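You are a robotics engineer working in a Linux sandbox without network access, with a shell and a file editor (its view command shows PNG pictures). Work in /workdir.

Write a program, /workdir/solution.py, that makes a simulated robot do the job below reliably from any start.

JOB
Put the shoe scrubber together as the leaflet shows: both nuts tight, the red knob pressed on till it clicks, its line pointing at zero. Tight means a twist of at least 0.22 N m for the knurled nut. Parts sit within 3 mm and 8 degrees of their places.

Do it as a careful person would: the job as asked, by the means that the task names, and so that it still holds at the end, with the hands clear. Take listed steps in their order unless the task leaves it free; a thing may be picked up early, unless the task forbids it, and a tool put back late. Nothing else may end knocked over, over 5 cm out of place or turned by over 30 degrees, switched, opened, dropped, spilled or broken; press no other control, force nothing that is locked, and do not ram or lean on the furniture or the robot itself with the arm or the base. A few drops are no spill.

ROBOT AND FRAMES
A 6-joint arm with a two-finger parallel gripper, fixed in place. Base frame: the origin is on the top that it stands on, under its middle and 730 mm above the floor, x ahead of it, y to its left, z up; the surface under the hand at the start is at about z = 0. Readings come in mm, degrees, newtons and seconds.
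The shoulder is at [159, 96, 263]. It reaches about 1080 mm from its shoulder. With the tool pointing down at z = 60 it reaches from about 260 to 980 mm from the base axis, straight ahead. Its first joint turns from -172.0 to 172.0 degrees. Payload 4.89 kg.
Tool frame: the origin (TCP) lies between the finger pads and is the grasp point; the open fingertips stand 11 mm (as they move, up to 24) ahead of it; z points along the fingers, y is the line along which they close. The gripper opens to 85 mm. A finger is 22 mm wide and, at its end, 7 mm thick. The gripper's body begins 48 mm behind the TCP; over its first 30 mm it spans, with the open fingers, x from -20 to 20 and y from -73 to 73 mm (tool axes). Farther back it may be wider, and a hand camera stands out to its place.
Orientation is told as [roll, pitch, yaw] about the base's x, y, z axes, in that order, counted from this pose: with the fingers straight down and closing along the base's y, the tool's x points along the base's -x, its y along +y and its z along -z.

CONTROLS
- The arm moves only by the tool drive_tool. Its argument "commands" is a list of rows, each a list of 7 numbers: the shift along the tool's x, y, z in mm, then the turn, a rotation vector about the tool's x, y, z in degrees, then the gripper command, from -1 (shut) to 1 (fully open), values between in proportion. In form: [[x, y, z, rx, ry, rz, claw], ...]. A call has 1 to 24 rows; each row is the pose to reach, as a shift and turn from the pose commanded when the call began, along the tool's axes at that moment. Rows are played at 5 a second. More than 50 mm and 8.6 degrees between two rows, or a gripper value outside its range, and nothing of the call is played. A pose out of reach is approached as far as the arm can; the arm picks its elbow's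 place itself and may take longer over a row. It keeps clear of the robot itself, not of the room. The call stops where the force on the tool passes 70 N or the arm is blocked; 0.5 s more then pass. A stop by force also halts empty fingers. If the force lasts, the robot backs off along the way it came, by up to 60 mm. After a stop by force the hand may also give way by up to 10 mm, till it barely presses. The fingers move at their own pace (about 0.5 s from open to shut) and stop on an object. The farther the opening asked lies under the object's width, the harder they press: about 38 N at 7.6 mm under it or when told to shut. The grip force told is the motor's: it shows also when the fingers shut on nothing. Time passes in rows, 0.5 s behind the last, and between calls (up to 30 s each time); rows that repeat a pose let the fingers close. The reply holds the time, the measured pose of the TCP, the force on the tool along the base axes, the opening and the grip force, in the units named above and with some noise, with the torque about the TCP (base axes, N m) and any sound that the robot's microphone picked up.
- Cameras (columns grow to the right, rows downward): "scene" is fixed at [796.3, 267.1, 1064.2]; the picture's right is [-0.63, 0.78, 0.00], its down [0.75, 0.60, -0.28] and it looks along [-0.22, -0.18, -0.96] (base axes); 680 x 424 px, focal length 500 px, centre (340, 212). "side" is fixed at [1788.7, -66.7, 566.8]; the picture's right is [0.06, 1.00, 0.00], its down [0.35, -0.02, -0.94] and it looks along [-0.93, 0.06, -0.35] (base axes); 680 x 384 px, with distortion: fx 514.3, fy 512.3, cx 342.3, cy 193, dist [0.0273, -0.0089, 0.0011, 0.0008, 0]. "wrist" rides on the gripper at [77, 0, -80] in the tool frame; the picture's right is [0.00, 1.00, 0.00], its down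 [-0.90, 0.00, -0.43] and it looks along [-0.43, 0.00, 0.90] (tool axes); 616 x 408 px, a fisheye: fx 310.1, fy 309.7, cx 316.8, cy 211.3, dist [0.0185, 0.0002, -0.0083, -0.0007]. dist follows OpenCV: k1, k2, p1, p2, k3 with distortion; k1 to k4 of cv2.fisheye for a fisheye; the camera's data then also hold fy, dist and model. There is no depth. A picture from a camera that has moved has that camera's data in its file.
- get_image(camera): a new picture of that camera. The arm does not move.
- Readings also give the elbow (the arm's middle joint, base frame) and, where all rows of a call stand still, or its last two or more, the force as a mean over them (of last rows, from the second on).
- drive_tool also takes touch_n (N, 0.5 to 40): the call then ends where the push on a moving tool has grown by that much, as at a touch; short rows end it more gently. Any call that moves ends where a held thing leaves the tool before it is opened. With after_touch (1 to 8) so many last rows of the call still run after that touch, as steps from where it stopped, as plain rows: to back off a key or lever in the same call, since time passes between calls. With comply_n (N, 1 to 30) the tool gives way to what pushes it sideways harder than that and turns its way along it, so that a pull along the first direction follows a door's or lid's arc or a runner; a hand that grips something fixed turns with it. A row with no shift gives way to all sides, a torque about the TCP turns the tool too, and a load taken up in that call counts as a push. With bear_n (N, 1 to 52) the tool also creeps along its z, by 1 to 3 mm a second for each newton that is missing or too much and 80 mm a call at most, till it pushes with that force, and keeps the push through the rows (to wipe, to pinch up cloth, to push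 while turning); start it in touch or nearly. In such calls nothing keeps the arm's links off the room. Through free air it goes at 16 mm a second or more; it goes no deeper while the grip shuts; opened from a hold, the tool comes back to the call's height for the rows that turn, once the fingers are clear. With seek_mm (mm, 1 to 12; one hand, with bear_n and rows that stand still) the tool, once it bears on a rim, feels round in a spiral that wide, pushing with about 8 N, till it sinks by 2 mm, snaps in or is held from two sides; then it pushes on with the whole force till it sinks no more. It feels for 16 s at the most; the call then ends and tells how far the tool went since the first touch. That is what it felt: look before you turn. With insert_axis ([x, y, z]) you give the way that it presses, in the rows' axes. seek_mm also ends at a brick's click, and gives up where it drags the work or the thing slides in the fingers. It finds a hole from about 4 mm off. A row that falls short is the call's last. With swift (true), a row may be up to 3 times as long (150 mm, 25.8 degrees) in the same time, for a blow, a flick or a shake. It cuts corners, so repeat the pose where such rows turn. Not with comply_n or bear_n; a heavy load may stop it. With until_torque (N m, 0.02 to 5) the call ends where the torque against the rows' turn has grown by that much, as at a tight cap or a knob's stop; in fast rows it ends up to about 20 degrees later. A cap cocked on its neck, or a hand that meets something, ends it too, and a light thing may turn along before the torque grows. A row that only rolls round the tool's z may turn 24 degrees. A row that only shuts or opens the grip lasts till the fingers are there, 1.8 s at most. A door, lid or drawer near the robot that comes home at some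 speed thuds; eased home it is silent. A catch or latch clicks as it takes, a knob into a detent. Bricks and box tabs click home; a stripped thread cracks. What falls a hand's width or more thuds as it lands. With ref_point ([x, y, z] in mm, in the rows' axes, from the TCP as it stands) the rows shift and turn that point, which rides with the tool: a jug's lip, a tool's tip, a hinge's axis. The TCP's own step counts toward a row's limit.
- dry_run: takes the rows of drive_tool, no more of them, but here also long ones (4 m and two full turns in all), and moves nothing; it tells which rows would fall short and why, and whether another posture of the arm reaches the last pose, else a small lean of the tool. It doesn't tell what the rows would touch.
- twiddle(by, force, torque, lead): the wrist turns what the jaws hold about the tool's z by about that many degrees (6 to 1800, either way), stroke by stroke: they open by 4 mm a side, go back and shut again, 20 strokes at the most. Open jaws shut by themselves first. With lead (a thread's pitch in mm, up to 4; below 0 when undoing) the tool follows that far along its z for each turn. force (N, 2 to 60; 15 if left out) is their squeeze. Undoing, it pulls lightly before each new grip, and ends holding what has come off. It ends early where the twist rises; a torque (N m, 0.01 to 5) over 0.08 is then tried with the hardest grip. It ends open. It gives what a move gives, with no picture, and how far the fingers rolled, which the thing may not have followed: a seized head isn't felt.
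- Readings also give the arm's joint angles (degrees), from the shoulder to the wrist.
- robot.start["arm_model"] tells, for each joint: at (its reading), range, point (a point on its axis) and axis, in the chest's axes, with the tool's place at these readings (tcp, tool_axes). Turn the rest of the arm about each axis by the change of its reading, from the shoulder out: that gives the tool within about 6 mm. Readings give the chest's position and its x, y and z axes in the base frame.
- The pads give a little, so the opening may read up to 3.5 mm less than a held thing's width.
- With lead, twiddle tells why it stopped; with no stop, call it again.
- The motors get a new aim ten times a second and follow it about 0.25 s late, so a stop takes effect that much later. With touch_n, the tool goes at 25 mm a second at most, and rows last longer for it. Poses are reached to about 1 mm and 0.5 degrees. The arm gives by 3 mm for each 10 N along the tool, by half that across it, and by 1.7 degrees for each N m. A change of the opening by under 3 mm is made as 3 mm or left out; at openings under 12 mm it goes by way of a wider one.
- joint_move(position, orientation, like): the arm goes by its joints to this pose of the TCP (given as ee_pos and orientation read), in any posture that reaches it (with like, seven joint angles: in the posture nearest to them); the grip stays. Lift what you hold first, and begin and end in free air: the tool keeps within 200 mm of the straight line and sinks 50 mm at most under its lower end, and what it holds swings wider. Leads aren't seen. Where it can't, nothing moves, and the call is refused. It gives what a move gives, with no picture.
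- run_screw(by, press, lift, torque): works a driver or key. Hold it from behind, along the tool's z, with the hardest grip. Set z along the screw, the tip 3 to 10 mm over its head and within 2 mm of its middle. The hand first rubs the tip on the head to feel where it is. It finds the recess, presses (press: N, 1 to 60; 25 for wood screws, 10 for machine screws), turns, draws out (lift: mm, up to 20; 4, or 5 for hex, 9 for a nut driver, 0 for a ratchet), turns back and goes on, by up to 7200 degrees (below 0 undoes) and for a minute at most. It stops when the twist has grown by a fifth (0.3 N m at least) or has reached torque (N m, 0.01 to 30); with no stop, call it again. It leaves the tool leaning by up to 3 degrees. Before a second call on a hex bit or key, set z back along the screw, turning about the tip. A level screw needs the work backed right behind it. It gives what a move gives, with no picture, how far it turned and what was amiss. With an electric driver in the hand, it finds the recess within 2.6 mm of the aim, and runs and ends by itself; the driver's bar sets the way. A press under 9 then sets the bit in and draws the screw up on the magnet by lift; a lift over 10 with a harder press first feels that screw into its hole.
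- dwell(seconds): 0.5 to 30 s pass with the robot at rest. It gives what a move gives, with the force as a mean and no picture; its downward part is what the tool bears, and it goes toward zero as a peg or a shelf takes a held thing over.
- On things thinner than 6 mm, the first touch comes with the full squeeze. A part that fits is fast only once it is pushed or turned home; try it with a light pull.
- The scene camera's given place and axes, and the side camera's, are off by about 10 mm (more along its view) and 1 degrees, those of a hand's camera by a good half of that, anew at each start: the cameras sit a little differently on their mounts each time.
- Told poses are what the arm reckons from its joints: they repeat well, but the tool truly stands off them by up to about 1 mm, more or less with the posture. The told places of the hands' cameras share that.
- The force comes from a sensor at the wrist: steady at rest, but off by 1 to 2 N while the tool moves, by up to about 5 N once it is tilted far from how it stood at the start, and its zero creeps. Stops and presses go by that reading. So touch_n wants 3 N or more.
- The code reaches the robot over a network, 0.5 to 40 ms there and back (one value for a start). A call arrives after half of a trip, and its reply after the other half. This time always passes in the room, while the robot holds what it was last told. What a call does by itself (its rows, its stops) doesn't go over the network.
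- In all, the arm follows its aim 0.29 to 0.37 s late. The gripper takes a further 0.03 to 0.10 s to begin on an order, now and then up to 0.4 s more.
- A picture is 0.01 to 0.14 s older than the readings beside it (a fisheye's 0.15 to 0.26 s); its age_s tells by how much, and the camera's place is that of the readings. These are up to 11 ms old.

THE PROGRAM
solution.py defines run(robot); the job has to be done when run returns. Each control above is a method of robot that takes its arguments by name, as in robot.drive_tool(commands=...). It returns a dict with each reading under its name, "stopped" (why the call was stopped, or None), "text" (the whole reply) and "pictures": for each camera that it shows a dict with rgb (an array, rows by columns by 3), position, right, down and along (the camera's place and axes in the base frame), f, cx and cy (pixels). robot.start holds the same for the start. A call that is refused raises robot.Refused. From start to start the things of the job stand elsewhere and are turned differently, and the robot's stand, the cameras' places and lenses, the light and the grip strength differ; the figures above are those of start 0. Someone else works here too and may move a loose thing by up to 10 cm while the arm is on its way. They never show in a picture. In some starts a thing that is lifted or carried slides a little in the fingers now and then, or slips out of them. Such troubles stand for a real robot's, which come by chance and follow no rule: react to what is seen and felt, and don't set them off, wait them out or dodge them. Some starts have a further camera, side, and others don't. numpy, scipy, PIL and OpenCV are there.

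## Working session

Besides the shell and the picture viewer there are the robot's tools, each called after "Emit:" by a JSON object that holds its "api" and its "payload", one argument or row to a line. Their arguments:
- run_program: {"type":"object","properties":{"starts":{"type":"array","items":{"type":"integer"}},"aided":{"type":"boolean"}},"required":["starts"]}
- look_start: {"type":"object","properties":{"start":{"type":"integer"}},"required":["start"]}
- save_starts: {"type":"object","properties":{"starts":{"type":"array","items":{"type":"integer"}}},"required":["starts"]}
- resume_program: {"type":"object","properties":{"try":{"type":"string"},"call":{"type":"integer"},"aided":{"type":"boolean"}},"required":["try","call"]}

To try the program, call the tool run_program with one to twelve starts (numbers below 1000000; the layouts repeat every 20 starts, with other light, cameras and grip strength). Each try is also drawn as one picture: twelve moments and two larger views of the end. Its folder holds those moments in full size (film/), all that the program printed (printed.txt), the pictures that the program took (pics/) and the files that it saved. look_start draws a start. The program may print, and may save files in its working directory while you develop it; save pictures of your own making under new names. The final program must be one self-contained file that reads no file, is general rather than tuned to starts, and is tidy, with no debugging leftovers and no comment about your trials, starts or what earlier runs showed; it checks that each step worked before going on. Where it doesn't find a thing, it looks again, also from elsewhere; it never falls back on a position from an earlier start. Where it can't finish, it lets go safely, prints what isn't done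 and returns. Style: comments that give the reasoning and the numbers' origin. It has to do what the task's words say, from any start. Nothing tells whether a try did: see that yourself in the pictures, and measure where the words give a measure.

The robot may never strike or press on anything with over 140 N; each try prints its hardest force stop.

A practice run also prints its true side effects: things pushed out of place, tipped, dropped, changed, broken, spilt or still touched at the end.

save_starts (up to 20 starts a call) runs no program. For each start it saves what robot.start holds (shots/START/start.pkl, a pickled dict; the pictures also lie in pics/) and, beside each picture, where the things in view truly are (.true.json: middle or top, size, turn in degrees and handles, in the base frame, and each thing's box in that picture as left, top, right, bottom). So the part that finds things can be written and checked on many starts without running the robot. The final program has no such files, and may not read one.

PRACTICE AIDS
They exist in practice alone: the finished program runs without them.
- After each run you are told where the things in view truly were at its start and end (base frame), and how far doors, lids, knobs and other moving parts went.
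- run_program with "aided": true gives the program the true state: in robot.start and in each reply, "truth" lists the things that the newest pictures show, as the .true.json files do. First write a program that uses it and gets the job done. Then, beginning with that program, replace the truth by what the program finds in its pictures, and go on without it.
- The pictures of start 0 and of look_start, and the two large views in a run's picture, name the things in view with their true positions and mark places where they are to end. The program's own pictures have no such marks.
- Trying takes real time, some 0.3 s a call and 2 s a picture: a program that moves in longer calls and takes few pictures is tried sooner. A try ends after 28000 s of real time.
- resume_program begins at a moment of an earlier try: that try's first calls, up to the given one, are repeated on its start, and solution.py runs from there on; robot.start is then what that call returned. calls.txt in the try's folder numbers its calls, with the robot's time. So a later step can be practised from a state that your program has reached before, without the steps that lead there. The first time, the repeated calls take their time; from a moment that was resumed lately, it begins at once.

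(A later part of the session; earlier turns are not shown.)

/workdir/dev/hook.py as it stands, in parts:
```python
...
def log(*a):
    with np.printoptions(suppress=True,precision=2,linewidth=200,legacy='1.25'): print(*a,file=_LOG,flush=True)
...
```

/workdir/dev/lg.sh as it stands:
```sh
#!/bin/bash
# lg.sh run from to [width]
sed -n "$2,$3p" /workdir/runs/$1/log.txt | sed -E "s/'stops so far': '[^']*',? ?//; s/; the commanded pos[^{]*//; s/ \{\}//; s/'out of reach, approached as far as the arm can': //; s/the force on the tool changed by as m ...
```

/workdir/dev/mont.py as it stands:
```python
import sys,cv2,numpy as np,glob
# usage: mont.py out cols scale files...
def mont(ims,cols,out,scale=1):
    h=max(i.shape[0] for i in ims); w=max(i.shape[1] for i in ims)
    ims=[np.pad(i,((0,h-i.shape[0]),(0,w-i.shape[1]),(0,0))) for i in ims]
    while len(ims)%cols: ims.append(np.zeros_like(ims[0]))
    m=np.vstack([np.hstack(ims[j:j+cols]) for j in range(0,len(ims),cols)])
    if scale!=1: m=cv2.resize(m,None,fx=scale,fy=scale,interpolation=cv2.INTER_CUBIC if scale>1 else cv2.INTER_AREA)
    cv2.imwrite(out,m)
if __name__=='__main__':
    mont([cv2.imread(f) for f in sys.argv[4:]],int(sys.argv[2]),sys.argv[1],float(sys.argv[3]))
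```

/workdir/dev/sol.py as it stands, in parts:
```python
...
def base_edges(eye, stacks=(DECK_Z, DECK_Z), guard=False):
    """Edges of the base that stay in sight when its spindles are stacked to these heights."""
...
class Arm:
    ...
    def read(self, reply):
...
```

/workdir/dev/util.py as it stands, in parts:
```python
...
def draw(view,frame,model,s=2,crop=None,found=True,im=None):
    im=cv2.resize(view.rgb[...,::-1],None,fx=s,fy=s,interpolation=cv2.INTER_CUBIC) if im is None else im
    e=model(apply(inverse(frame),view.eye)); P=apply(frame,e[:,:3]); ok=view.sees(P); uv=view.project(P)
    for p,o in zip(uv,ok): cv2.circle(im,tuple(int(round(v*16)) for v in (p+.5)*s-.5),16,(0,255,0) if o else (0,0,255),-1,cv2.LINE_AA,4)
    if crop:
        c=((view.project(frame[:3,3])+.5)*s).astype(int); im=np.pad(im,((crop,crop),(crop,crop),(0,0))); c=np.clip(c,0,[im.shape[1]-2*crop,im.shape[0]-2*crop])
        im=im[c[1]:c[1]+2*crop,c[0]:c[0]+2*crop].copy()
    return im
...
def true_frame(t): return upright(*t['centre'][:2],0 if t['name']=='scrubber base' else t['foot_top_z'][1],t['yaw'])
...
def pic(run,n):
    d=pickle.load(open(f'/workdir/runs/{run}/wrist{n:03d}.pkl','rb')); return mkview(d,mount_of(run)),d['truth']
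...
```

```bash
cd /workdir; dev/lg.sh 027_start118 968 992; echo; dev/lg.sh 027_start118 886 905; echo; dev/lg.sh 027_start118 442 449 300;  dev/lg.sh 027_start138 332 338 300; dev/lg.sh 027_start138 475 481 300;  dev/lg.sh 027_start158 405 411 300
```

```text
  #681 15  t 1543.1 [159.4, -329.9, 146.8] [0.1, -0.1, -60.0] F [0.34, 0.06, 0.25] Tz 0.02 w 85.2 0.1 j -96.2 -5.2 -36.2  
  #682 PIC wrist139
measure [ 101.73 -309.02   21.85] 166.2 0.95 tilted 2.4 0.95 newest 0.97 ERR [-0.3  1.   1.8] yaw 1 tilt 0
grip speed knob 28 300 0
  #684 11  t 1546.8 [101.7, -308.8, 70.8] [-0.1, 0.0, -60.0] F [0.14, -0.11, 0.7] Tz 0.02 w 54.0 0.1 j -107.7 7.6 -47.8  
  #685 PIC wrist140
measure [ 101.65 -308.74   20.11] 166.4 0.82 tilted 1.0 0.77 newest 0.93 ERR [-0.3  1.3  0.1] yaw 1 tilt 0
  #686 7 tn10 t 1549.1 [101.7, -309.0, 39.8] [-0.1, 0.0, -60.0] F [0.9, 0.5, 0.6] Tz 0.02 w 54.0 0.1 j -107.7 17.0 -47.7  {"row 7 (row 7: the arm would meet the robot's body; short by 3.0 mm and 0.0 degrees)"}
  #687 3  t 1550.4 [101.7, -308.8, 39.8] [-0.1, 0.0, -60.0] F [0.87, 0.43, 0.65] Tz 0.02 w 54.0 0.0 j -107.7 17.0 -47.7  
  #688 3  t 1551.6 [101.7, -308.8, 39.8] [-0.1, 0.0, -60.0] F [0.87, 0.43, 0.62] Tz 0.02 w 54.0 0.1 j -107.7 17.0 -47.7  
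  #689 3  t 1552.9 [101.7, -308.8, 39.8] [-0.1, 0.0, -60.0] F [0.86, 0.44, 0.62] Tz 0.02 w 54.0 0.0 j -107.7 17.0 -47.7  
  #690 4  t 1553.9 [101.8, -308.4, 43.9] [0.1, 0.2, -60.0] F [1.4, 1.76, 8.52] Tz 0.01 w 0.0 37.4 j -107.7 15.6 -47.8 STOP row 2: the force on the tool passed its limit at 131 N (the readings are from a
TROUBLE the fingers shut to 0.0 mm instead of 32
  #691 4  t 1554.5 [101.7, -309.4, 43.8] [-0.1, 0.0, -59.9] F [0.0, -2.0, 0.2] Tz 0.02 w 6.0 0.2 j -107.7 15.7 -47.8 STOP row 1: the force on the tool passed its limit at 73 N (the readings are from af
  #692 7  t 1556.6 [101.8, -309.0, 93.3] [-0.2, -0.1, -59.8] F [0.52, 0.07, -0.04] Tz 0.01 w 16.0 0.1 j -107.6 1.4 -47.8 
  #693 19  t 1561.6 [145.2, -349.8, 330.1] [0.0, 24.0, -93.1] F [0.27, -0.61, 0.56] Tz 0.03 w 84.8 0.1 j -97.0 -5.0 -3.6 
  #694 PIC wrist141
  #695 10  t 1564.3 [236.6, -321.0, 329.8] [0.0, 24.0, -93.1] F [0.23, -0.07, 0.69] Tz -0.02 w 84.8 0.1 j -85.0 -5.3 7.4 
  #696 PIC wrist142

  #626 8  t 1433.8 [436.3, 386.2, 162.2] [-0.3, 0.0, 89.0] F [0.21, -0.13, -1.16] Tz 0.0 w 4.0 42.6 j 31.4 17.9 -57.6  
  #627 PIC wrist125
held [ 0.14  0.17 -0.    0.   -0.   -0.05] 0.88 0.88 ERR [-1.2  1.1 -2.1] yaw -0 tilt 0
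  #628 23  t 1439.1 [314.7, 113.7, 340.4] [0.5, 0.4, -6.8] F [0.28, 0.18, -0.89] Tz 0.0 w 4.0 43.4 j -5.2 -35.4 1.6  
  #629 PIC wrist126
held [-1.01 -1.17  0.   -0.    0.   -0.94] 0.71 0.71 ERR [-0.6 -1.  -1. ] yaw -1 tilt 1
follow_base [-0.03 -0.15  0.    0.  ] 1.0 8
  #630 20 tn12.0 t 1443.8 [315.7, 114.6, 242.0] [0.2, 0.1, -6.8] F [0.5, 0.1, -0.6] Tz 0.0 w 4.0 43.0 j -4.6 -31.0 2.2  
  #631 13 tn12.0 t 1447.0 [314.6, 114.6, 193.2] [0.2, 0.2, -5.8] F [0.45, 0.15, -0.75] Tz 0.01 w 4.0 43.5 j -4.6 -25.9 1.2  
  #632 PIC wrist127
held [-0.13  0.13  0.   -0.    0.    0.09] 0.54 0.54 ERR [-0.7 -0.6 -1.1] yaw -1 tilt 0
follow_base [ 0.    0.44  0.   -0.06] 0.11 18
TROUBLE the base is not where it was
  #633 16  t 1450.9 [314.9, 115.5, 341.3] [0.2, 0.2, -5.8] F [0.16, -0.14, -1.15] Tz 0.0 w 4.0 43.1 j -4.4 -35.2 1.4  
  #634 13  t 1454.2 [426.6, -2.0, 474.6] [-0.2, 24.0, -17.5] F [0.33, 0.13, -1.48] Tz 0.02 w 4.0 43.5 j -20.7 -5.2 -2.9  
  #635 PIC wrist128
  #636 8  t 1456.5 [422.2, 97.5, 475.0] [-0.2, 24.0, -17.0] F [0.44, 0.31, -1.91] Tz 0.0 w 4.0 43.1 j -8.2 -5.2 8.1  
  #637 PIC wrist129
refind_base [361.65  46.63  -0.24] -6.965412278208853 0.8014705882352942 272
  #638 10  t 1459.9 [315.4, 114.9, 341.2] [0.2, 0.3, -6.1] F [0.73, 0.38, -0.8] Tz 0.02 w 4.0 43.2 j -4.6 -35.1 1.5  

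  #287 4  t 503.2 [263.6, 47.0, 163.8] [0.6, 5.9, 31.9] F [-0.12, 0.06, 0.16] Tz 0.0 w 44.4 0.1 j -20.6 -35.6 -52.4  
  #288 18 tn15 t 507.4 [263.2, 46.8, 234.8] [0.6, 5.9, 31.9] F [-0.03, 0.08, -0.08] Tz -0.01 w 44.4 0.1 j -20.6 -43.1 -52.4  
  #289 4  t 509.1 [263.2, 46.8, 234.8] [0.6, 5.9, 31.9] F [0.03, 0.05, -0.07] Tz -0.01 w 85.2 0.0 j -20.6 -43.1 -52.4  
  #290 7  t 510.6 [263.4, 46.0, 231.3] [0.0, 0.1, 38.0] F [-0.1, 0.6, 0.1] Tz 0.0 w 85.2 0.0 j -27.1 -50.3 -65.1  {"row 4 (row 4: the arm would meet the robot's body; short by 11.0 mm and 0.0 degrees)"}
  #291 5  t 511.4 [263.3, 46.0, 231.3] [0.0, 0.2, 38.0] F [-0.1, 0.6, 0.3] Tz 0.01 w 85.2 0.1 j -27.1 -50.3 -65.0  {"row 1 (row 1: the arm would meet the robot's body; short by 6.0 mm and 0.0 degrees)"}
  #292 3  t 512.6 [263.1, 46.7, 235.0] [0.6, 5.8, 32.2] F [0.0, 0.9, 0.1] Tz 0.01 w 85.2 0.1 j -20.9 -43.3 -52.9  
TROUBLE the arm was held up on its way
  #293 4  t 514.1 [263.2, 46.8, 235.0] [0.6, 5.7, 32.2] F [-0.04, 0.86, 0.08] Tz 0.01 w 85.2 0.0 j -20.9 -43.4 -52.9  
  #222 PIC wrist066
follow_base [ 0.19  0.06 -0.02 -0.1 ] 0.69 172
seated yellow brush disc [-0.09 -0.07  0.37 -0.  ] 0.49 37 ERR [0.  0.5 0.1] yaw -1 tilt 0
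  #223 18  t 397.0 [264.3, 43.9, 230.8] [0.1, -0.1, 38.9] F [0.1, -0.3, -0.3] Tz 0.01 w 85.3 0.1 j -27.9 -50.2 -66.8  {"row 15 (row 15: the arm would meet the robot's body; short by 37.0 mm and 0.0 degrees)"}
  #224 3  t 398.2 [266.9, 45.1, 235.1] [-0.1, 0.2, 24.3] F [-0.8, -0.2, -0.5] Tz -0.01 w 85.3 0.1 j -26.6 -49.3 -51.0  
TROUBLE the arm was held up on its way
  #225 4  t 399.6 [266.8, 45.1, 235.1] [-0.1, 0.2, 24.4] F [-0.3, -0.07, -0.48] Tz -0.02 w 85.3 0.0 j -26.7 -49.3 -51.1  
  #305 18 tn15 t 527.5 [266.3, 44.9, 233.2] [0.6, 5.4, 17.3] F [-0.13, -0.19, -0.57] Tz -0.02 w 44.4 0.0 j -22.8 -42.8 -40.0  
  #306 4  t 529.1 [266.3, 44.9, 233.1] [0.6, 5.4, 17.3] F [-0.07, -0.27, -0.63] Tz -0.01 w 85.3 0.1 j -22.8 -42.8 -40.0  
  #307 8  t 530.7 [264.3, 45.0, 230.0] [0.1, 0.0, 38.7] F [-0.4, -0.3, -0.3] Tz 0.0 w 85.3 0.0 j -27.6 -50.1 -66.3  {"row 5 (row 5: the arm would meet the robot's body; short by 9.0 mm and 0.0 degrees)"}
  #308 5  t 531.5 [264.8, 44.7, 229.0] [0.1, 0.0, 38.6] F [0.1, -0.2, 0.2] Tz -0.01 w 85.3 0.1 j -27.6 -50.0 -66.2  {"row 1 (row 1: the arm would meet the robot's body; short by 4.0 mm and 0.0 degrees)"}
  #309 3  t 532.7 [266.0, 43.7, 235.0] [0.7, 5.3, 17.4] F [-0.1, -0.7, -0.9] Tz -0.02 w 85.3 0.1 j -23.2 -43.1 -40.5  
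TROUBLE the arm was held up on its way
  #310 4  t 534.1 [265.9, 43.7, 234.9] [0.7, 5.3, 17.6] F [-0.26, -0.38, -0.7] Tz -0.02 w 85.3 0.1 j -23.2 -43.2 -40.6  
  #260 17 tn15 t 457.1 [266.8, 44.9, 233.1] [0.6, 6.6, 20.1] F [-1.05, 0.54, 0.02] Tz 0.01 w 44.6 0.1 j -21.4 -41.2 -41.3  
  #261 4  t 458.9 [266.8, 44.9, 233.0] [0.6, 6.6, 20.3] F [-0.6, 0.72, 0.11] Tz 0.01 w 85.1 0.2 j -21.4 -41.2 -41.4  
  #262 8  t 460.5 [264.0, 44.3, 229.7] [0.0, 0.1, 39.4] F [-0.3, 0.7, 0.2] Tz 0.0 w 85.1 0.1 j -27.5 -50.1 -67.0  {"row 5 (row 5: the arm would meet the robot's body; short by 9.0 mm and 0.0 degrees)"}
  #263 4  t 461.3 [263.9, 44.3, 229.7] [0.0, 0.1, 39.4] F [-0.4, 0.5, 0.3] Tz 0.0 w 85.1 0.1 j -27.5 -50.1 -66.9  {"row 1 (row 1: the arm would meet the robot's body; short by 9.0 mm and 0.0 degrees)"}
  #264 3  t 462.5 [267.1, 44.7, 235.3] [0.4, 6.7, 20.1] F [-1.1, 0.7, -0.3] Tz 0.0 w 85.1 0.0 j -21.2 -41.2 -41.2  
TROUBLE the arm was held up on its way
  #265 4  t 463.9 [267.0, 44.6, 235.3] [0.5, 6.6, 20.1] F [-0.88, 0.14, -0.36] Tz -0.01 w 85.1 0.2 j -21.5 -41.3 -41.4  
```

```bash
cd /workdir; dev/lg.sh 027_start138 818 850 200; echo ...; dev/lg.sh 027_start138 870 960 200 | grep -v "PIC\|^  #"
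```

```text
  #547 11  t 1362.1 [364.9, -318.8, 163.0] [-0.2, 0.0, -74.9] F [-0.02, 0.11, -0.36] Tz 0.0 w 85.3 0.0 j -63.9 6.3 11.0  
  #548 PIC wrist144
measure [ 316.86 -333.61   48.62] 0.0 0.76 tilted 0.5 0.74 newest 1.0 ERR [-0.1 -0.6 -1.4] yaw 0 tilt 0
grip soap cup 13 285 0
  #550 10  t 1366.2 [316.9, -334.5, 92.7] [0.1, -0.1, -74.9] F [-0.15, -0.02, -0.28] Tz 0.0 w 64.4 0.0 j -71.1 14.3 3.8  
  #551 PIC wrist145
measure [ 317.12 -333.2    49.1 ] 0.0 0.98 tilted 1.0 0.97 newest 0.91 ERR [ 0.1 -0.2 -0.9] yaw 0 tilt 0
  #552 8 tn10 t 1368.5 [316.7, -332.8, 53.6] [0.1, -0.1, -74.9] F [0.0, 0.0, -0.5] Tz -0.01 w 64.4 0.0 j -71.0 21.1 3.9  
  #553 4  t 1370.1 [316.7, -332.8, 53.7] [0.1, -0.1, -75.3] F [-0.18, 0.23, -0.2] Tz -0.01 w 41.5 43.7 j -71.0 21.1 4.3  
  #554 PIC wrist146
gripped [ 0.28 -0.12  0.   -0.   -0.    0.  ] 0.77 ERR [ 0.4 -0.3 -0.9] yaw 0 tilt 0
  #555 8  t 1372.3 [317.7, -333.0, 102.9] [-0.2, 0.1, -74.8] F [-0.27, 0.34, -0.53] Tz -0.02 w 41.5 44.1 j -70.7 12.6 4.1  
  #556 PIC wrist147
held [ 0.26 -0.28  0.13  0.   -0.1  -0.  ] 0.98 0.98 ERR [ 0.6 -0.8 -1.6] yaw 0 tilt 0
  #557 22  t 1377.5 [493.4, 76.7, 242.8] [0.0, -0.1, -171.4] F [0.05, 0.0, 0.05] Tz 0.01 w 41.5 43.5 j -7.7 -2.2 163.7  
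  #558 PIC wrist148
held [-0.26 -0.56 -0.59 -0.69 -0.14 -0.  ] 0.84 0.84 ERR [-2.  -0.8 -1.3] yaw 0 tilt 0
follow_base [-0.22 -0.25 -0.01 -0.12] 0.72 107
  #559 20 tn12.0 t 1382.2 [492.9, 76.9, 145.9] [-0.2, 0.6, -171.9] F [-0.2, 0.4, 0.0] Tz 0.01 w 41.5 43.5 j -7.9 8.1 164.0  
  #560 6 tn12.0 t 1384.0 [493.0, 77.2, 130.9] [0.4, 0.7, -171.4] F [-0.17, 0.57, 0.12] Tz 0.0 w 41.5 44.2 j -7.5 10.2 163.9  
  #561 PIC wrist149
held [ 0.11 -0.05 -0.2  -0.01 -0.34 -0.  ] 0.93 0.93 ERR [-2.4 -0.5 -1.4] yaw 0 tilt 1
follow_base [ 0.34 -0.29 -0.03  0.07] 0.59 51
  #562 3  t 1385.4 [492.7, 75.8, 130.6] [-0.3, 0.6, -171.4] F [-0.19, 0.33, 0.14] Tz -0.01 w 41.5 44.2 j -8.0 10.2 163.4  
  #563 3  t 1386.6 [493.1, 76.8, 131.7] [-0.7, 0.8, -171.9] F [-0.18, 0.36, -0.24] Tz -0.01 w 41.5 44.1 j -8.2 10.0 163.7  
  #564 9 tn12.0 t 1388.7 [492.4, 76.2, 118.0] [0.0, 0.9, -171.4] F [-0.8, 0.4, 0.9] Tz 0.01 w 41.5 43.7 j -7.9 12.0 163.5 STOP row 8: touch
feed (0, 0, 0) [  0.53  -0.76 112.94   0.13] True
  #565 3  t 1389.9 [494.3, 77.5, 120.9] [-0.3, 0.4, -171.4] F [-0.53, 0.3, -0.37] Tz -0.02 w 41.5 44.3 j -7.8 11.8 163.6  
  #566 5 tn12.0 t 1391.2 [493.4, 76.6, 118.9] [-0.2, 0.2, -171.4] F [-2.0, -1.3, 0.6] Tz -0.02 w 41.5 43.3 j -7.9 12.1 163.5 STOP row 4: touch
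feed (0, 0, 0) [  0.02   0.13 113.85   0.14] True
  #567 3  t 1392.3 [493.7, 75.2, 121.2] [-0.4, 1.1, -171.9] F [0.12, -0.15, -0.24] Tz -0.01 w 41.5 43.6 j -8.3 11.6 163.6  
...
feed (-1.6, 1.6, 0) [ -1.78   0.86 115.74   0.04] True
feed (1.6, -1.6, 0) [  0.97  -1.49 111.72   0.04] True
TROUBLE the soap cup would not go into its seat
refind_base [364.29  48.22  -0.39] -6.2674405809970315 0.45 240
find_base [ 245.49 -147.37    4.77] 75.97636699572466 0.1643835616438356 73
find_base [365.43  51.62   9.45] -6.353198809055979 0.3089430894308943 123
find_base [ 214.23 -172.54   -0.59] 68.3436248544417 0.225 80
find_base [364.19  48.12  -0.31] -6.280975131857355 0.42276422764227645 123
find_base [ 335.91 -150.76    3.31] 101.66371953934 0.2109375 128
find_base [363.64  47.6    0.8 ] -5.983234844701552 0.9316239316239316 117
refind_base [364.08  48.32  -0.28] -6.248845944339691 0.4583333333333333 240
find_base [283.58  69.16   3.38] -88.69839071850654 0.29292929292929293 99
find_base [362.71  36.22  -0.68] -6.066968005979131 0.32075471698113206 106
find_base [ 227.43 -172.75   -1.67] 67.53713370501109 0.16666666666666666 108
find_base [364.1   48.01   0.17] -6.251839363042923 0.42063492063492064 126
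find_base [294.16  72.38  -1.32] -80.12816113697295 0.21904761904761905 105
```

```bash
cd /workdir; grep -n "^feed" runs/027_start138/log.txt | tail -10; dev/lg.sh 027_start138 874 890 200; cd dev; cat > v1.py <<'E'
from util import *
run='027_start138'; ims=[]
L=open(f'/workdir/runs/{run}/log.txt').read().split('\n')
i=[k for k,l in enumerate(L) if l.startswith('refind_base')][-2]
ns=[int(l.split('wrist')[1]) for l in L[:i] if 'PIC wrist' in l][-2:]
for n in [148,149]+ns:
    v,T=pic(run,n); B=true_frame([t for t in T if t['name']=='scrubber base'][0])
    ims.append(draw(v,B,lambda eye: base_edges(eye,(150,150),True),s=1.3))
cv2.imwrite('/workdir/tmp/a.png',np.vstack([np.hstack(ims[:2]),np.hstack(ims[2:])]))
E
python v1.py
```

```text
846:feed (0, 0, 0) [  0.53  -0.76 112.94   0.13] True
849:feed (0, 0, 0) [  0.02   0.13 113.85   0.14] True
852:feed (1.3, 0.0, 0) [  1.16  -0.59 113.23  -0.46] True
855:feed (-1.3, 0.0, 0) [ -1.12   1.28 115.63   0.54] True
858:feed (0.0, 1.3, 0) [ -0.11   0.25 114.04  -0.46] True
861:feed (-0.0, -1.3, 0) [  0.51  -1.5  112.05   0.04] True
864:feed (1.6, 1.6, 0) [  0.88   1.8  115.23   0.15] True
867:feed (-1.6, -1.6, 0) [  0.05  -1.04 112.84   0.14] True
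870:feed (-1.6, 1.6, 0) [ -1.78   0.86 115.74   0.04] True
873:feed (1.6, -1.6, 0) [  0.97  -1.49 111.72   0.04] True
TROUBLE the soap cup would not go into its seat
  #583 14  t 1415.0 [492.5, 76.1, 244.0] [-0.6, 0.9, -171.6] F [-0.12, 0.42, -0.67] Tz -0.01 w 41.5 43.8 j -8.3 -2.9 163.2  
  #584 20  t 1419.7 [435.4, 12.8, 345.2] [-0.3, 19.4, -46.3] F [0.3, -0.6, -1.5] Tz -0.02 w 41.5 43.1 j -23.9 -9.0 21.2  
  #585 8  t 1421.9 [421.0, 0.2, 345.9] [0.4, 23.7, -16.9] F [0.19, -1.62, -1.63] Tz -0.11 w 41.5 43.3 j -20.9 -5.5 -3.7  
  #586 PIC wrist150
  #587 8  t 1424.1 [415.7, 97.0, 346.5] [-0.1, 24.2, -16.8] F [-0.18, -1.89, -1.92] Tz -0.17 w 41.5 43.6 j -8.4 -5.4 7.7  
  #588 PIC wrist151
refind_base [364.29  48.22  -0.39] -6.2674405809970315 0.45 240
  #589 PIC scene152
  #590 PIC wrist153
  #591 20  t 1429.9 [333.9, -243.7, 346.1] [-0.1, 24.2, -69.5] F [1.0, -0.1, -0.9] Tz 0.03 w 41.5 43.4 j -64.5 -5.2 4.6  
  #592 13  t 1433.1 [203.4, -336.4, 346.3] [0.1, 23.8, -93.1] F [0.67, 0.56, -0.47] Tz 0.0 w 41.5 43.1 j -89.5 -5.5 3.3  
  #593 PIC wrist154
find_base [ 245.49 -147.37    4.77] 75.97636699572466 0.1643835616438356 73
  #594 PIC scene155
  #595 PIC wrist156
  #596 20  t 1438.4 [430.4, -40.8, 346.0] [0.0, 23.9, -41.3] F [0.2, -1.4, -1.6] Tz -0.08 w 41.5 43.4 j -30.4 -5.3 9.9  
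```

View /workdir/tmp/a.png

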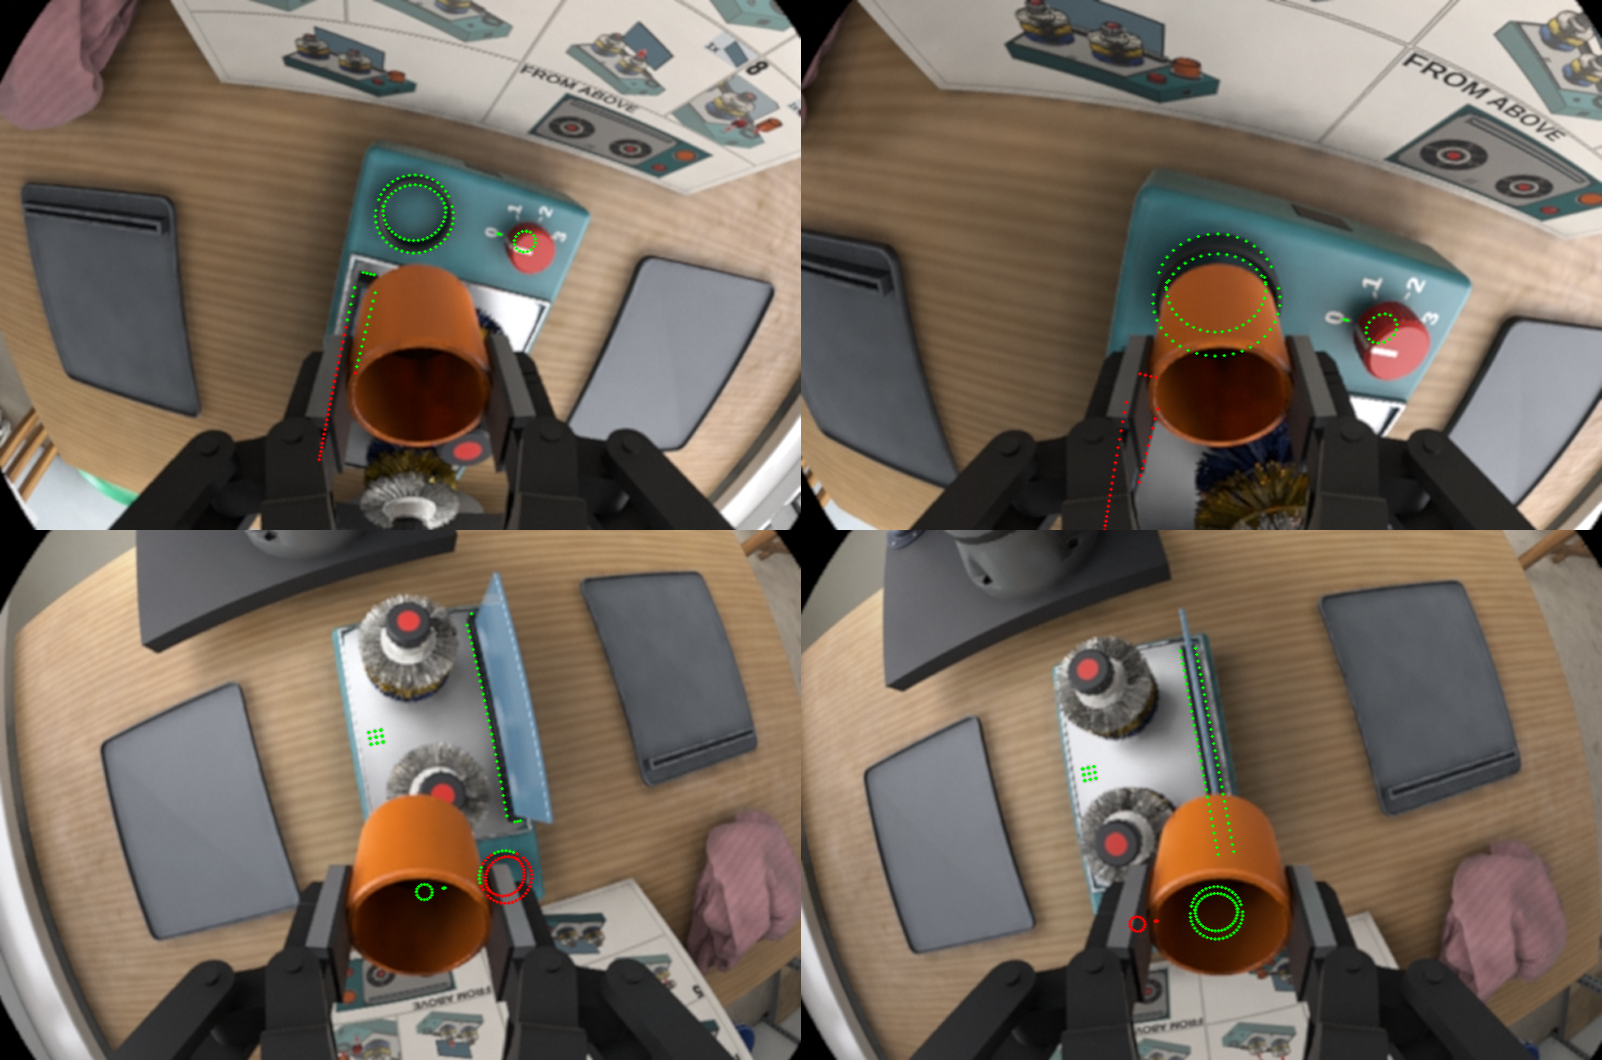

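```bash
cd /workdir; wc -l src/*.py; cat src/a_head.py src/b_view.py
```

```text
   78 src/a_head.py
  161 src/b_view.py
  180 src/c_fit.py
   85 src/d_models.py
  165 src/e_find.py
  265 src/f_arm.py
  414 src/g_bench.py
  581 src/h_job.py
 1929 total
"""Put the shoe scrubber together as its leaflet shows.

Order of the leaflet: seal collars, blue, yellow and white brush discs, knurled
nuts, splash guard, then speed knob and soap cup.

The hand camera is first calibrated against the arm's own motion. Every part is
then found by its colours, measured by fitting its edges, measured again in the
fingers, brought home by feel, and looked at in its place before the next step.

Lengths are in mm, angles in degrees, forces in N. A pose is a 4 x 4 matrix.
"""
from itertools import cycle, groupby

import cv2
import numpy as np
from scipy.optimize import least_squares
from scipy.spatial.transform import Rotation

UP = np.array([0.0, 0.0, 1.0])


# ------------------------------------------------------------------ geometry

def wrap(angle, period=360.0):
    return (angle + period / 2) % period - period / 2


def rot(axis, angle):
    return Rotation.from_euler(axis, angle, degrees=True).as_matrix()


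def pose(position, matrix=None):
    result = np.eye(4)
    result[:3, 3] = position
    if matrix is not None:
        result[:3, :3] = matrix
    return result


def upright(x, y, z, yaw=0.0):
    return pose([x, y, z], rot('z', yaw))


def apply(frame, points):
    return np.asarray(points, float) @ frame[:3, :3].T + frame[:3, 3]


def inverse(frame):
    return pose(-frame[:3, :3].T @ frame[:3, 3], frame[:3, :3].T)


def yaw_of(frame):
    return np.degrees(np.arctan2(frame[1, 0] - frame[0, 1], frame[0, 0] + frame[1, 1]))


def tilt_of(frame):
    return np.degrees(np.arccos(np.clip(frame[2, 2], -1, 1)))


def heading(angle):
    return np.array([np.cos(np.radians(angle)), np.sin(np.radians(angle)), 0.0])


def apart(a, b):
    """Level distance between two points."""
    return float(np.hypot(a[0] - b[0], a[1] - b[1]))


def nudged(frame, step):
    """The frame shifted by step[:3] and turned by step[3:], along its own axes."""
    return frame @ pose(step[:3], Rotation.from_rotvec(step[3:], degrees=True).as_matrix())


def difference(start, end):
    """The step for which nudged(start, step) is end."""
    change = inverse(start) @ end
    return np.r_[change[:3, 3], Rotation.from_matrix(change[:3, :3]).as_rotvec(degrees=True)]


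# ------------------------------------------------------------------ pictures

class View:
    """A picture with its camera. The hand camera's also knows the tool's pose."""

    def __init__(self, picture, tool=None, opening=85.0, mount=np.zeros(6)):
        self.rgb = np.asarray(picture['rgb'], np.uint8)
        self.smooth = cv2.GaussianBlur(self.rgb.astype(np.float32), (0, 0), 0.7)
        self.focal = np.array([picture['f'], picture.get('fy', picture['f'])], float)
        self.centre = np.array([picture['cx'], picture['cy']], float)
        self.fisheye = picture.get('model') == 'fisheye'
        self.dist = np.asarray(picture.get('dist', np.zeros(4)), float)
        u, _, v = np.linalg.svd(np.stack([picture[k] for k in ('right', 'down', 'along')], 1))
        self.told = pose(picture['position'], u @ v)
        self.tool, self.opening = tool, opening
        self.remount(mount)

    def remount(self, mount):
        self.frame = nudged(self.told, mount)
        self.eye = self.frame[:3, 3]

    def bend(self, angle):
        """Factor by which the fisheye stretches a ray's angle off the axis."""
        a2, k = angle * angle, self.dist
        return 1 + a2 * (k[0] + a2 * (k[1] + a2 * (k[2] + a2 * k[3])))

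    def project(self, points):
        q = (np.asarray(points, float) - self.eye) @ self.frame[:3, :3]
        if self.fisheye:
            radius = np.hypot(q[..., 0], q[..., 1]) + 1e-9
            angle = np.minimum(np.arctan2(radius, q[..., 2]), 1.4)
            scale = angle * self.bend(angle) / radius
        else:
            scale = 1 / np.maximum(q[..., 2], 1e-3)
        return q[..., :2] * scale[..., None] * self.focal + self.centre

    def own_rays(self, pixels):
        m = (np.asarray(pixels, float) - self.centre) / self.focal
        radius = np.hypot(m[..., 0], m[..., 1]) + 1e-9
        angle = radius if self.fisheye else np.arctan(radius)
        if self.fisheye:
            for _ in range(6):
                angle = radius / self.bend(angle)
        return np.concatenate([m * (np.sin(angle) / radius)[..., None], np.cos(angle)[..., None]], -1)

    def at_height(self, point, z):
        """Where the line of sight through a point meets the height z."""
        ray = np.asarray(point, float) - self.eye
        return self.eye + ray * ((z - self.eye[2]) / ray[..., 2])[..., None]

    def sees(self, points):
        """Which points lie in the picture and are not behind the fingers."""
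        points = np.asarray(points, float)
        uv = self.project(points)
        rows, columns = self.rgb.shape[:2]
        seen = (uv[..., 0] > 3) & (uv[..., 0] < columns - 4) & (uv[..., 1] > 3) & (uv[..., 1] < rows - 4)
        if self.fisheye:
            # The lens's image circle ends 1.06 rad off its axis.
            seen &= np.linalg.norm((uv - self.centre) / self.focal, axis=-1) < 1.03
        if self.tool is not None:
            to_tool = inverse(self.tool)
            eye, ends = apply(to_tool, self.eye), apply(to_tool, points)
            for low, high in finger_boxes(self.opening):
                seen &= ~crosses_box(eye, ends, low, high)
        return seen

    def sample(self, uv):
        uv = np.asarray(uv, np.float32)
        return cv2.remap(self.smooth, uv[..., 0], uv[..., 1], cv2.INTER_CUBIC, borderMode=cv2.BORDER_REPLICATE)

    def flatten(self, frame, half_x, half_y, cell):
        """The x-y plane of a frame as a map (rows along y), its seen cells and their points."""
        x, y = np.meshgrid(np.arange(-half_x, half_x + cell / 2, cell), np.arange(-half_y, half_y + cell / 2, cell))
        points = apply(frame, np.stack([x, y, 0 * x], -1))
        return self.sample(self.project(points)), self.sees(points), points


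def tip_reach(opening):
    """How far the fingertips stand ahead of the TCP: they swing on 57 mm links, from 11 to 24 mm."""
    return np.sqrt(56.8 ** 2 - (opening / 2 - 5.4) ** 2) - 32.3


def finger_boxes(opening):
    """Boxes, in the tool's axes, around the pads, the knuckles and the palm."""
    tip, inner = tip_reach(opening), opening / 2
    boxes = [([-22, -75, -90], [22, 75, -46])]
    for side in (-1, 1):
        for x, y0, y1, z0, z1 in ((12, inner - 0.5, inner + 13, tip - 40, tip + 1.5),
                                  (21, inner - 9, inner + 36, -50, tip - 37)):
            boxes.append(([-x, min(side * y0, side * y1), z0], [x, max(side * y0, side * y1), z1]))
    return boxes


def crosses_box(eye, ends, low, high):
    """Whether the lines from eye to ends pass through an axis-parallel box."""
    way = ends - eye
    way = np.where(np.abs(way) < 1e-9, 1e-9, way)
    a, b = (np.asarray(low) - eye) / way, (np.asarray(high) - eye) / way
    enter, leave = np.minimum(a, b).max(-1), np.maximum(a, b).min(-1)
    return (enter < leave) & (enter < 1) & (leave > 0)


def calibrate(views):
    """The hand camera's true seat (a step in its own axes) and the number of matches that agree with it.

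    The arm's motion between pictures is known, so the two rays to any spot seen
    twice must meet; the seat is the one that makes them meet best.
    """
    sift = cv2.SIFT_create(1500, contrastThreshold=0.015, enable_precise_upscale=True)
    spots = []
    for view in views:
        view.remount(np.zeros(6))
        keys, looks = sift.detectAndCompute(cv2.cvtColor(view.smooth, cv2.COLOR_RGB2GRAY).astype(np.uint8), None)
        rays = view.own_rays(np.array([k.pt for k in keys]))
        clear = view.sees(apply(view.frame, rays * 300))
        spots.append((rays[clear], looks[clear]))
    first, second, rays_a, rays_b = [], [], [], []
    for i, one in enumerate(views):
        for j, other in enumerate(views[:i]):
            pairs = [(m.queryIdx, m.trainIdx) for m, n in cv2.BFMatcher().knnMatch(spots[i][1], spots[j][1], k=2)
                     if m.distance < 0.75 * n.distance]
            if not pairs:
                continue
            a, b = spots[i][0][np.array(pairs)[:, 0]], spots[j][0][np.array(pairs)[:, 1]]
            p, q = closest_points(one.eye, a @ one.frame[:3, :3].T, other.eye, b @ other.frame[:3, :3].T)
            # True matches lie on the table's things, and miss by no more than the seat's error explains.
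            ceiling = min(one.eye[2], other.eye[2]) - 60
            sound = (np.linalg.norm(p - q, axis=1) < 30) & (p[:, 2] > -60) & (p[:, 2] < ceiling)
            first += [i] * sound.sum()
            second += [j] * sound.sum()
            rays_a.append(a[sound])
            rays_b.append(b[sound])
    if len(first) < 60:
        return np.zeros(6), 0
    rays_a, rays_b = np.vstack(rays_a), np.vstack(rays_b)

    def misses(seat):
        frames = np.array([nudged(view.told, seat) for view in views])
        a = np.einsum('nij,nj->ni', frames[first, :3, :3], rays_a)
        b = np.einsum('nij,nj->ni', frames[second, :3, :3], rays_b)
        between = frames[second, :3, 3] - frames[first, :3, 3]
        across_a, across_b = np.cross(between, a), np.cross(between, b)
        return views[0].focal[0] * (across_a * b).sum(1) / np.sqrt((across_a ** 2 + across_b ** 2).sum(1))

    # The seat is off by about 5 mm and 0.6 degrees; that weak pull settles what the views leave open.
    pull = 0.3 / np.array([5, 5, 5, 0.6, 0.6, 0.6])
    seat = np.zeros(6)
    for pixels in (4, 1, 0.5):
        seat = least_squares(lambda s: np.r_[misses(s), s * pull], seat, loss='cauchy', f_scale=pixels).x
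    return seat, int((np.abs(misses(seat)) < 0.8).sum())


def closest_points(start_a, rays_a, start_b, rays_b):
    between = start_b - start_a
    cos = (rays_a * rays_b).sum(-1)
    along_a, along_b = rays_a @ between, rays_b @ between
    sin2 = 1 - cos * cos + 1e-9
    return (start_a + rays_a * ((along_a - cos * along_b) / sin2)[..., None],
            start_b + rays_b * ((cos * along_a - along_b) / sin2)[..., None])
```

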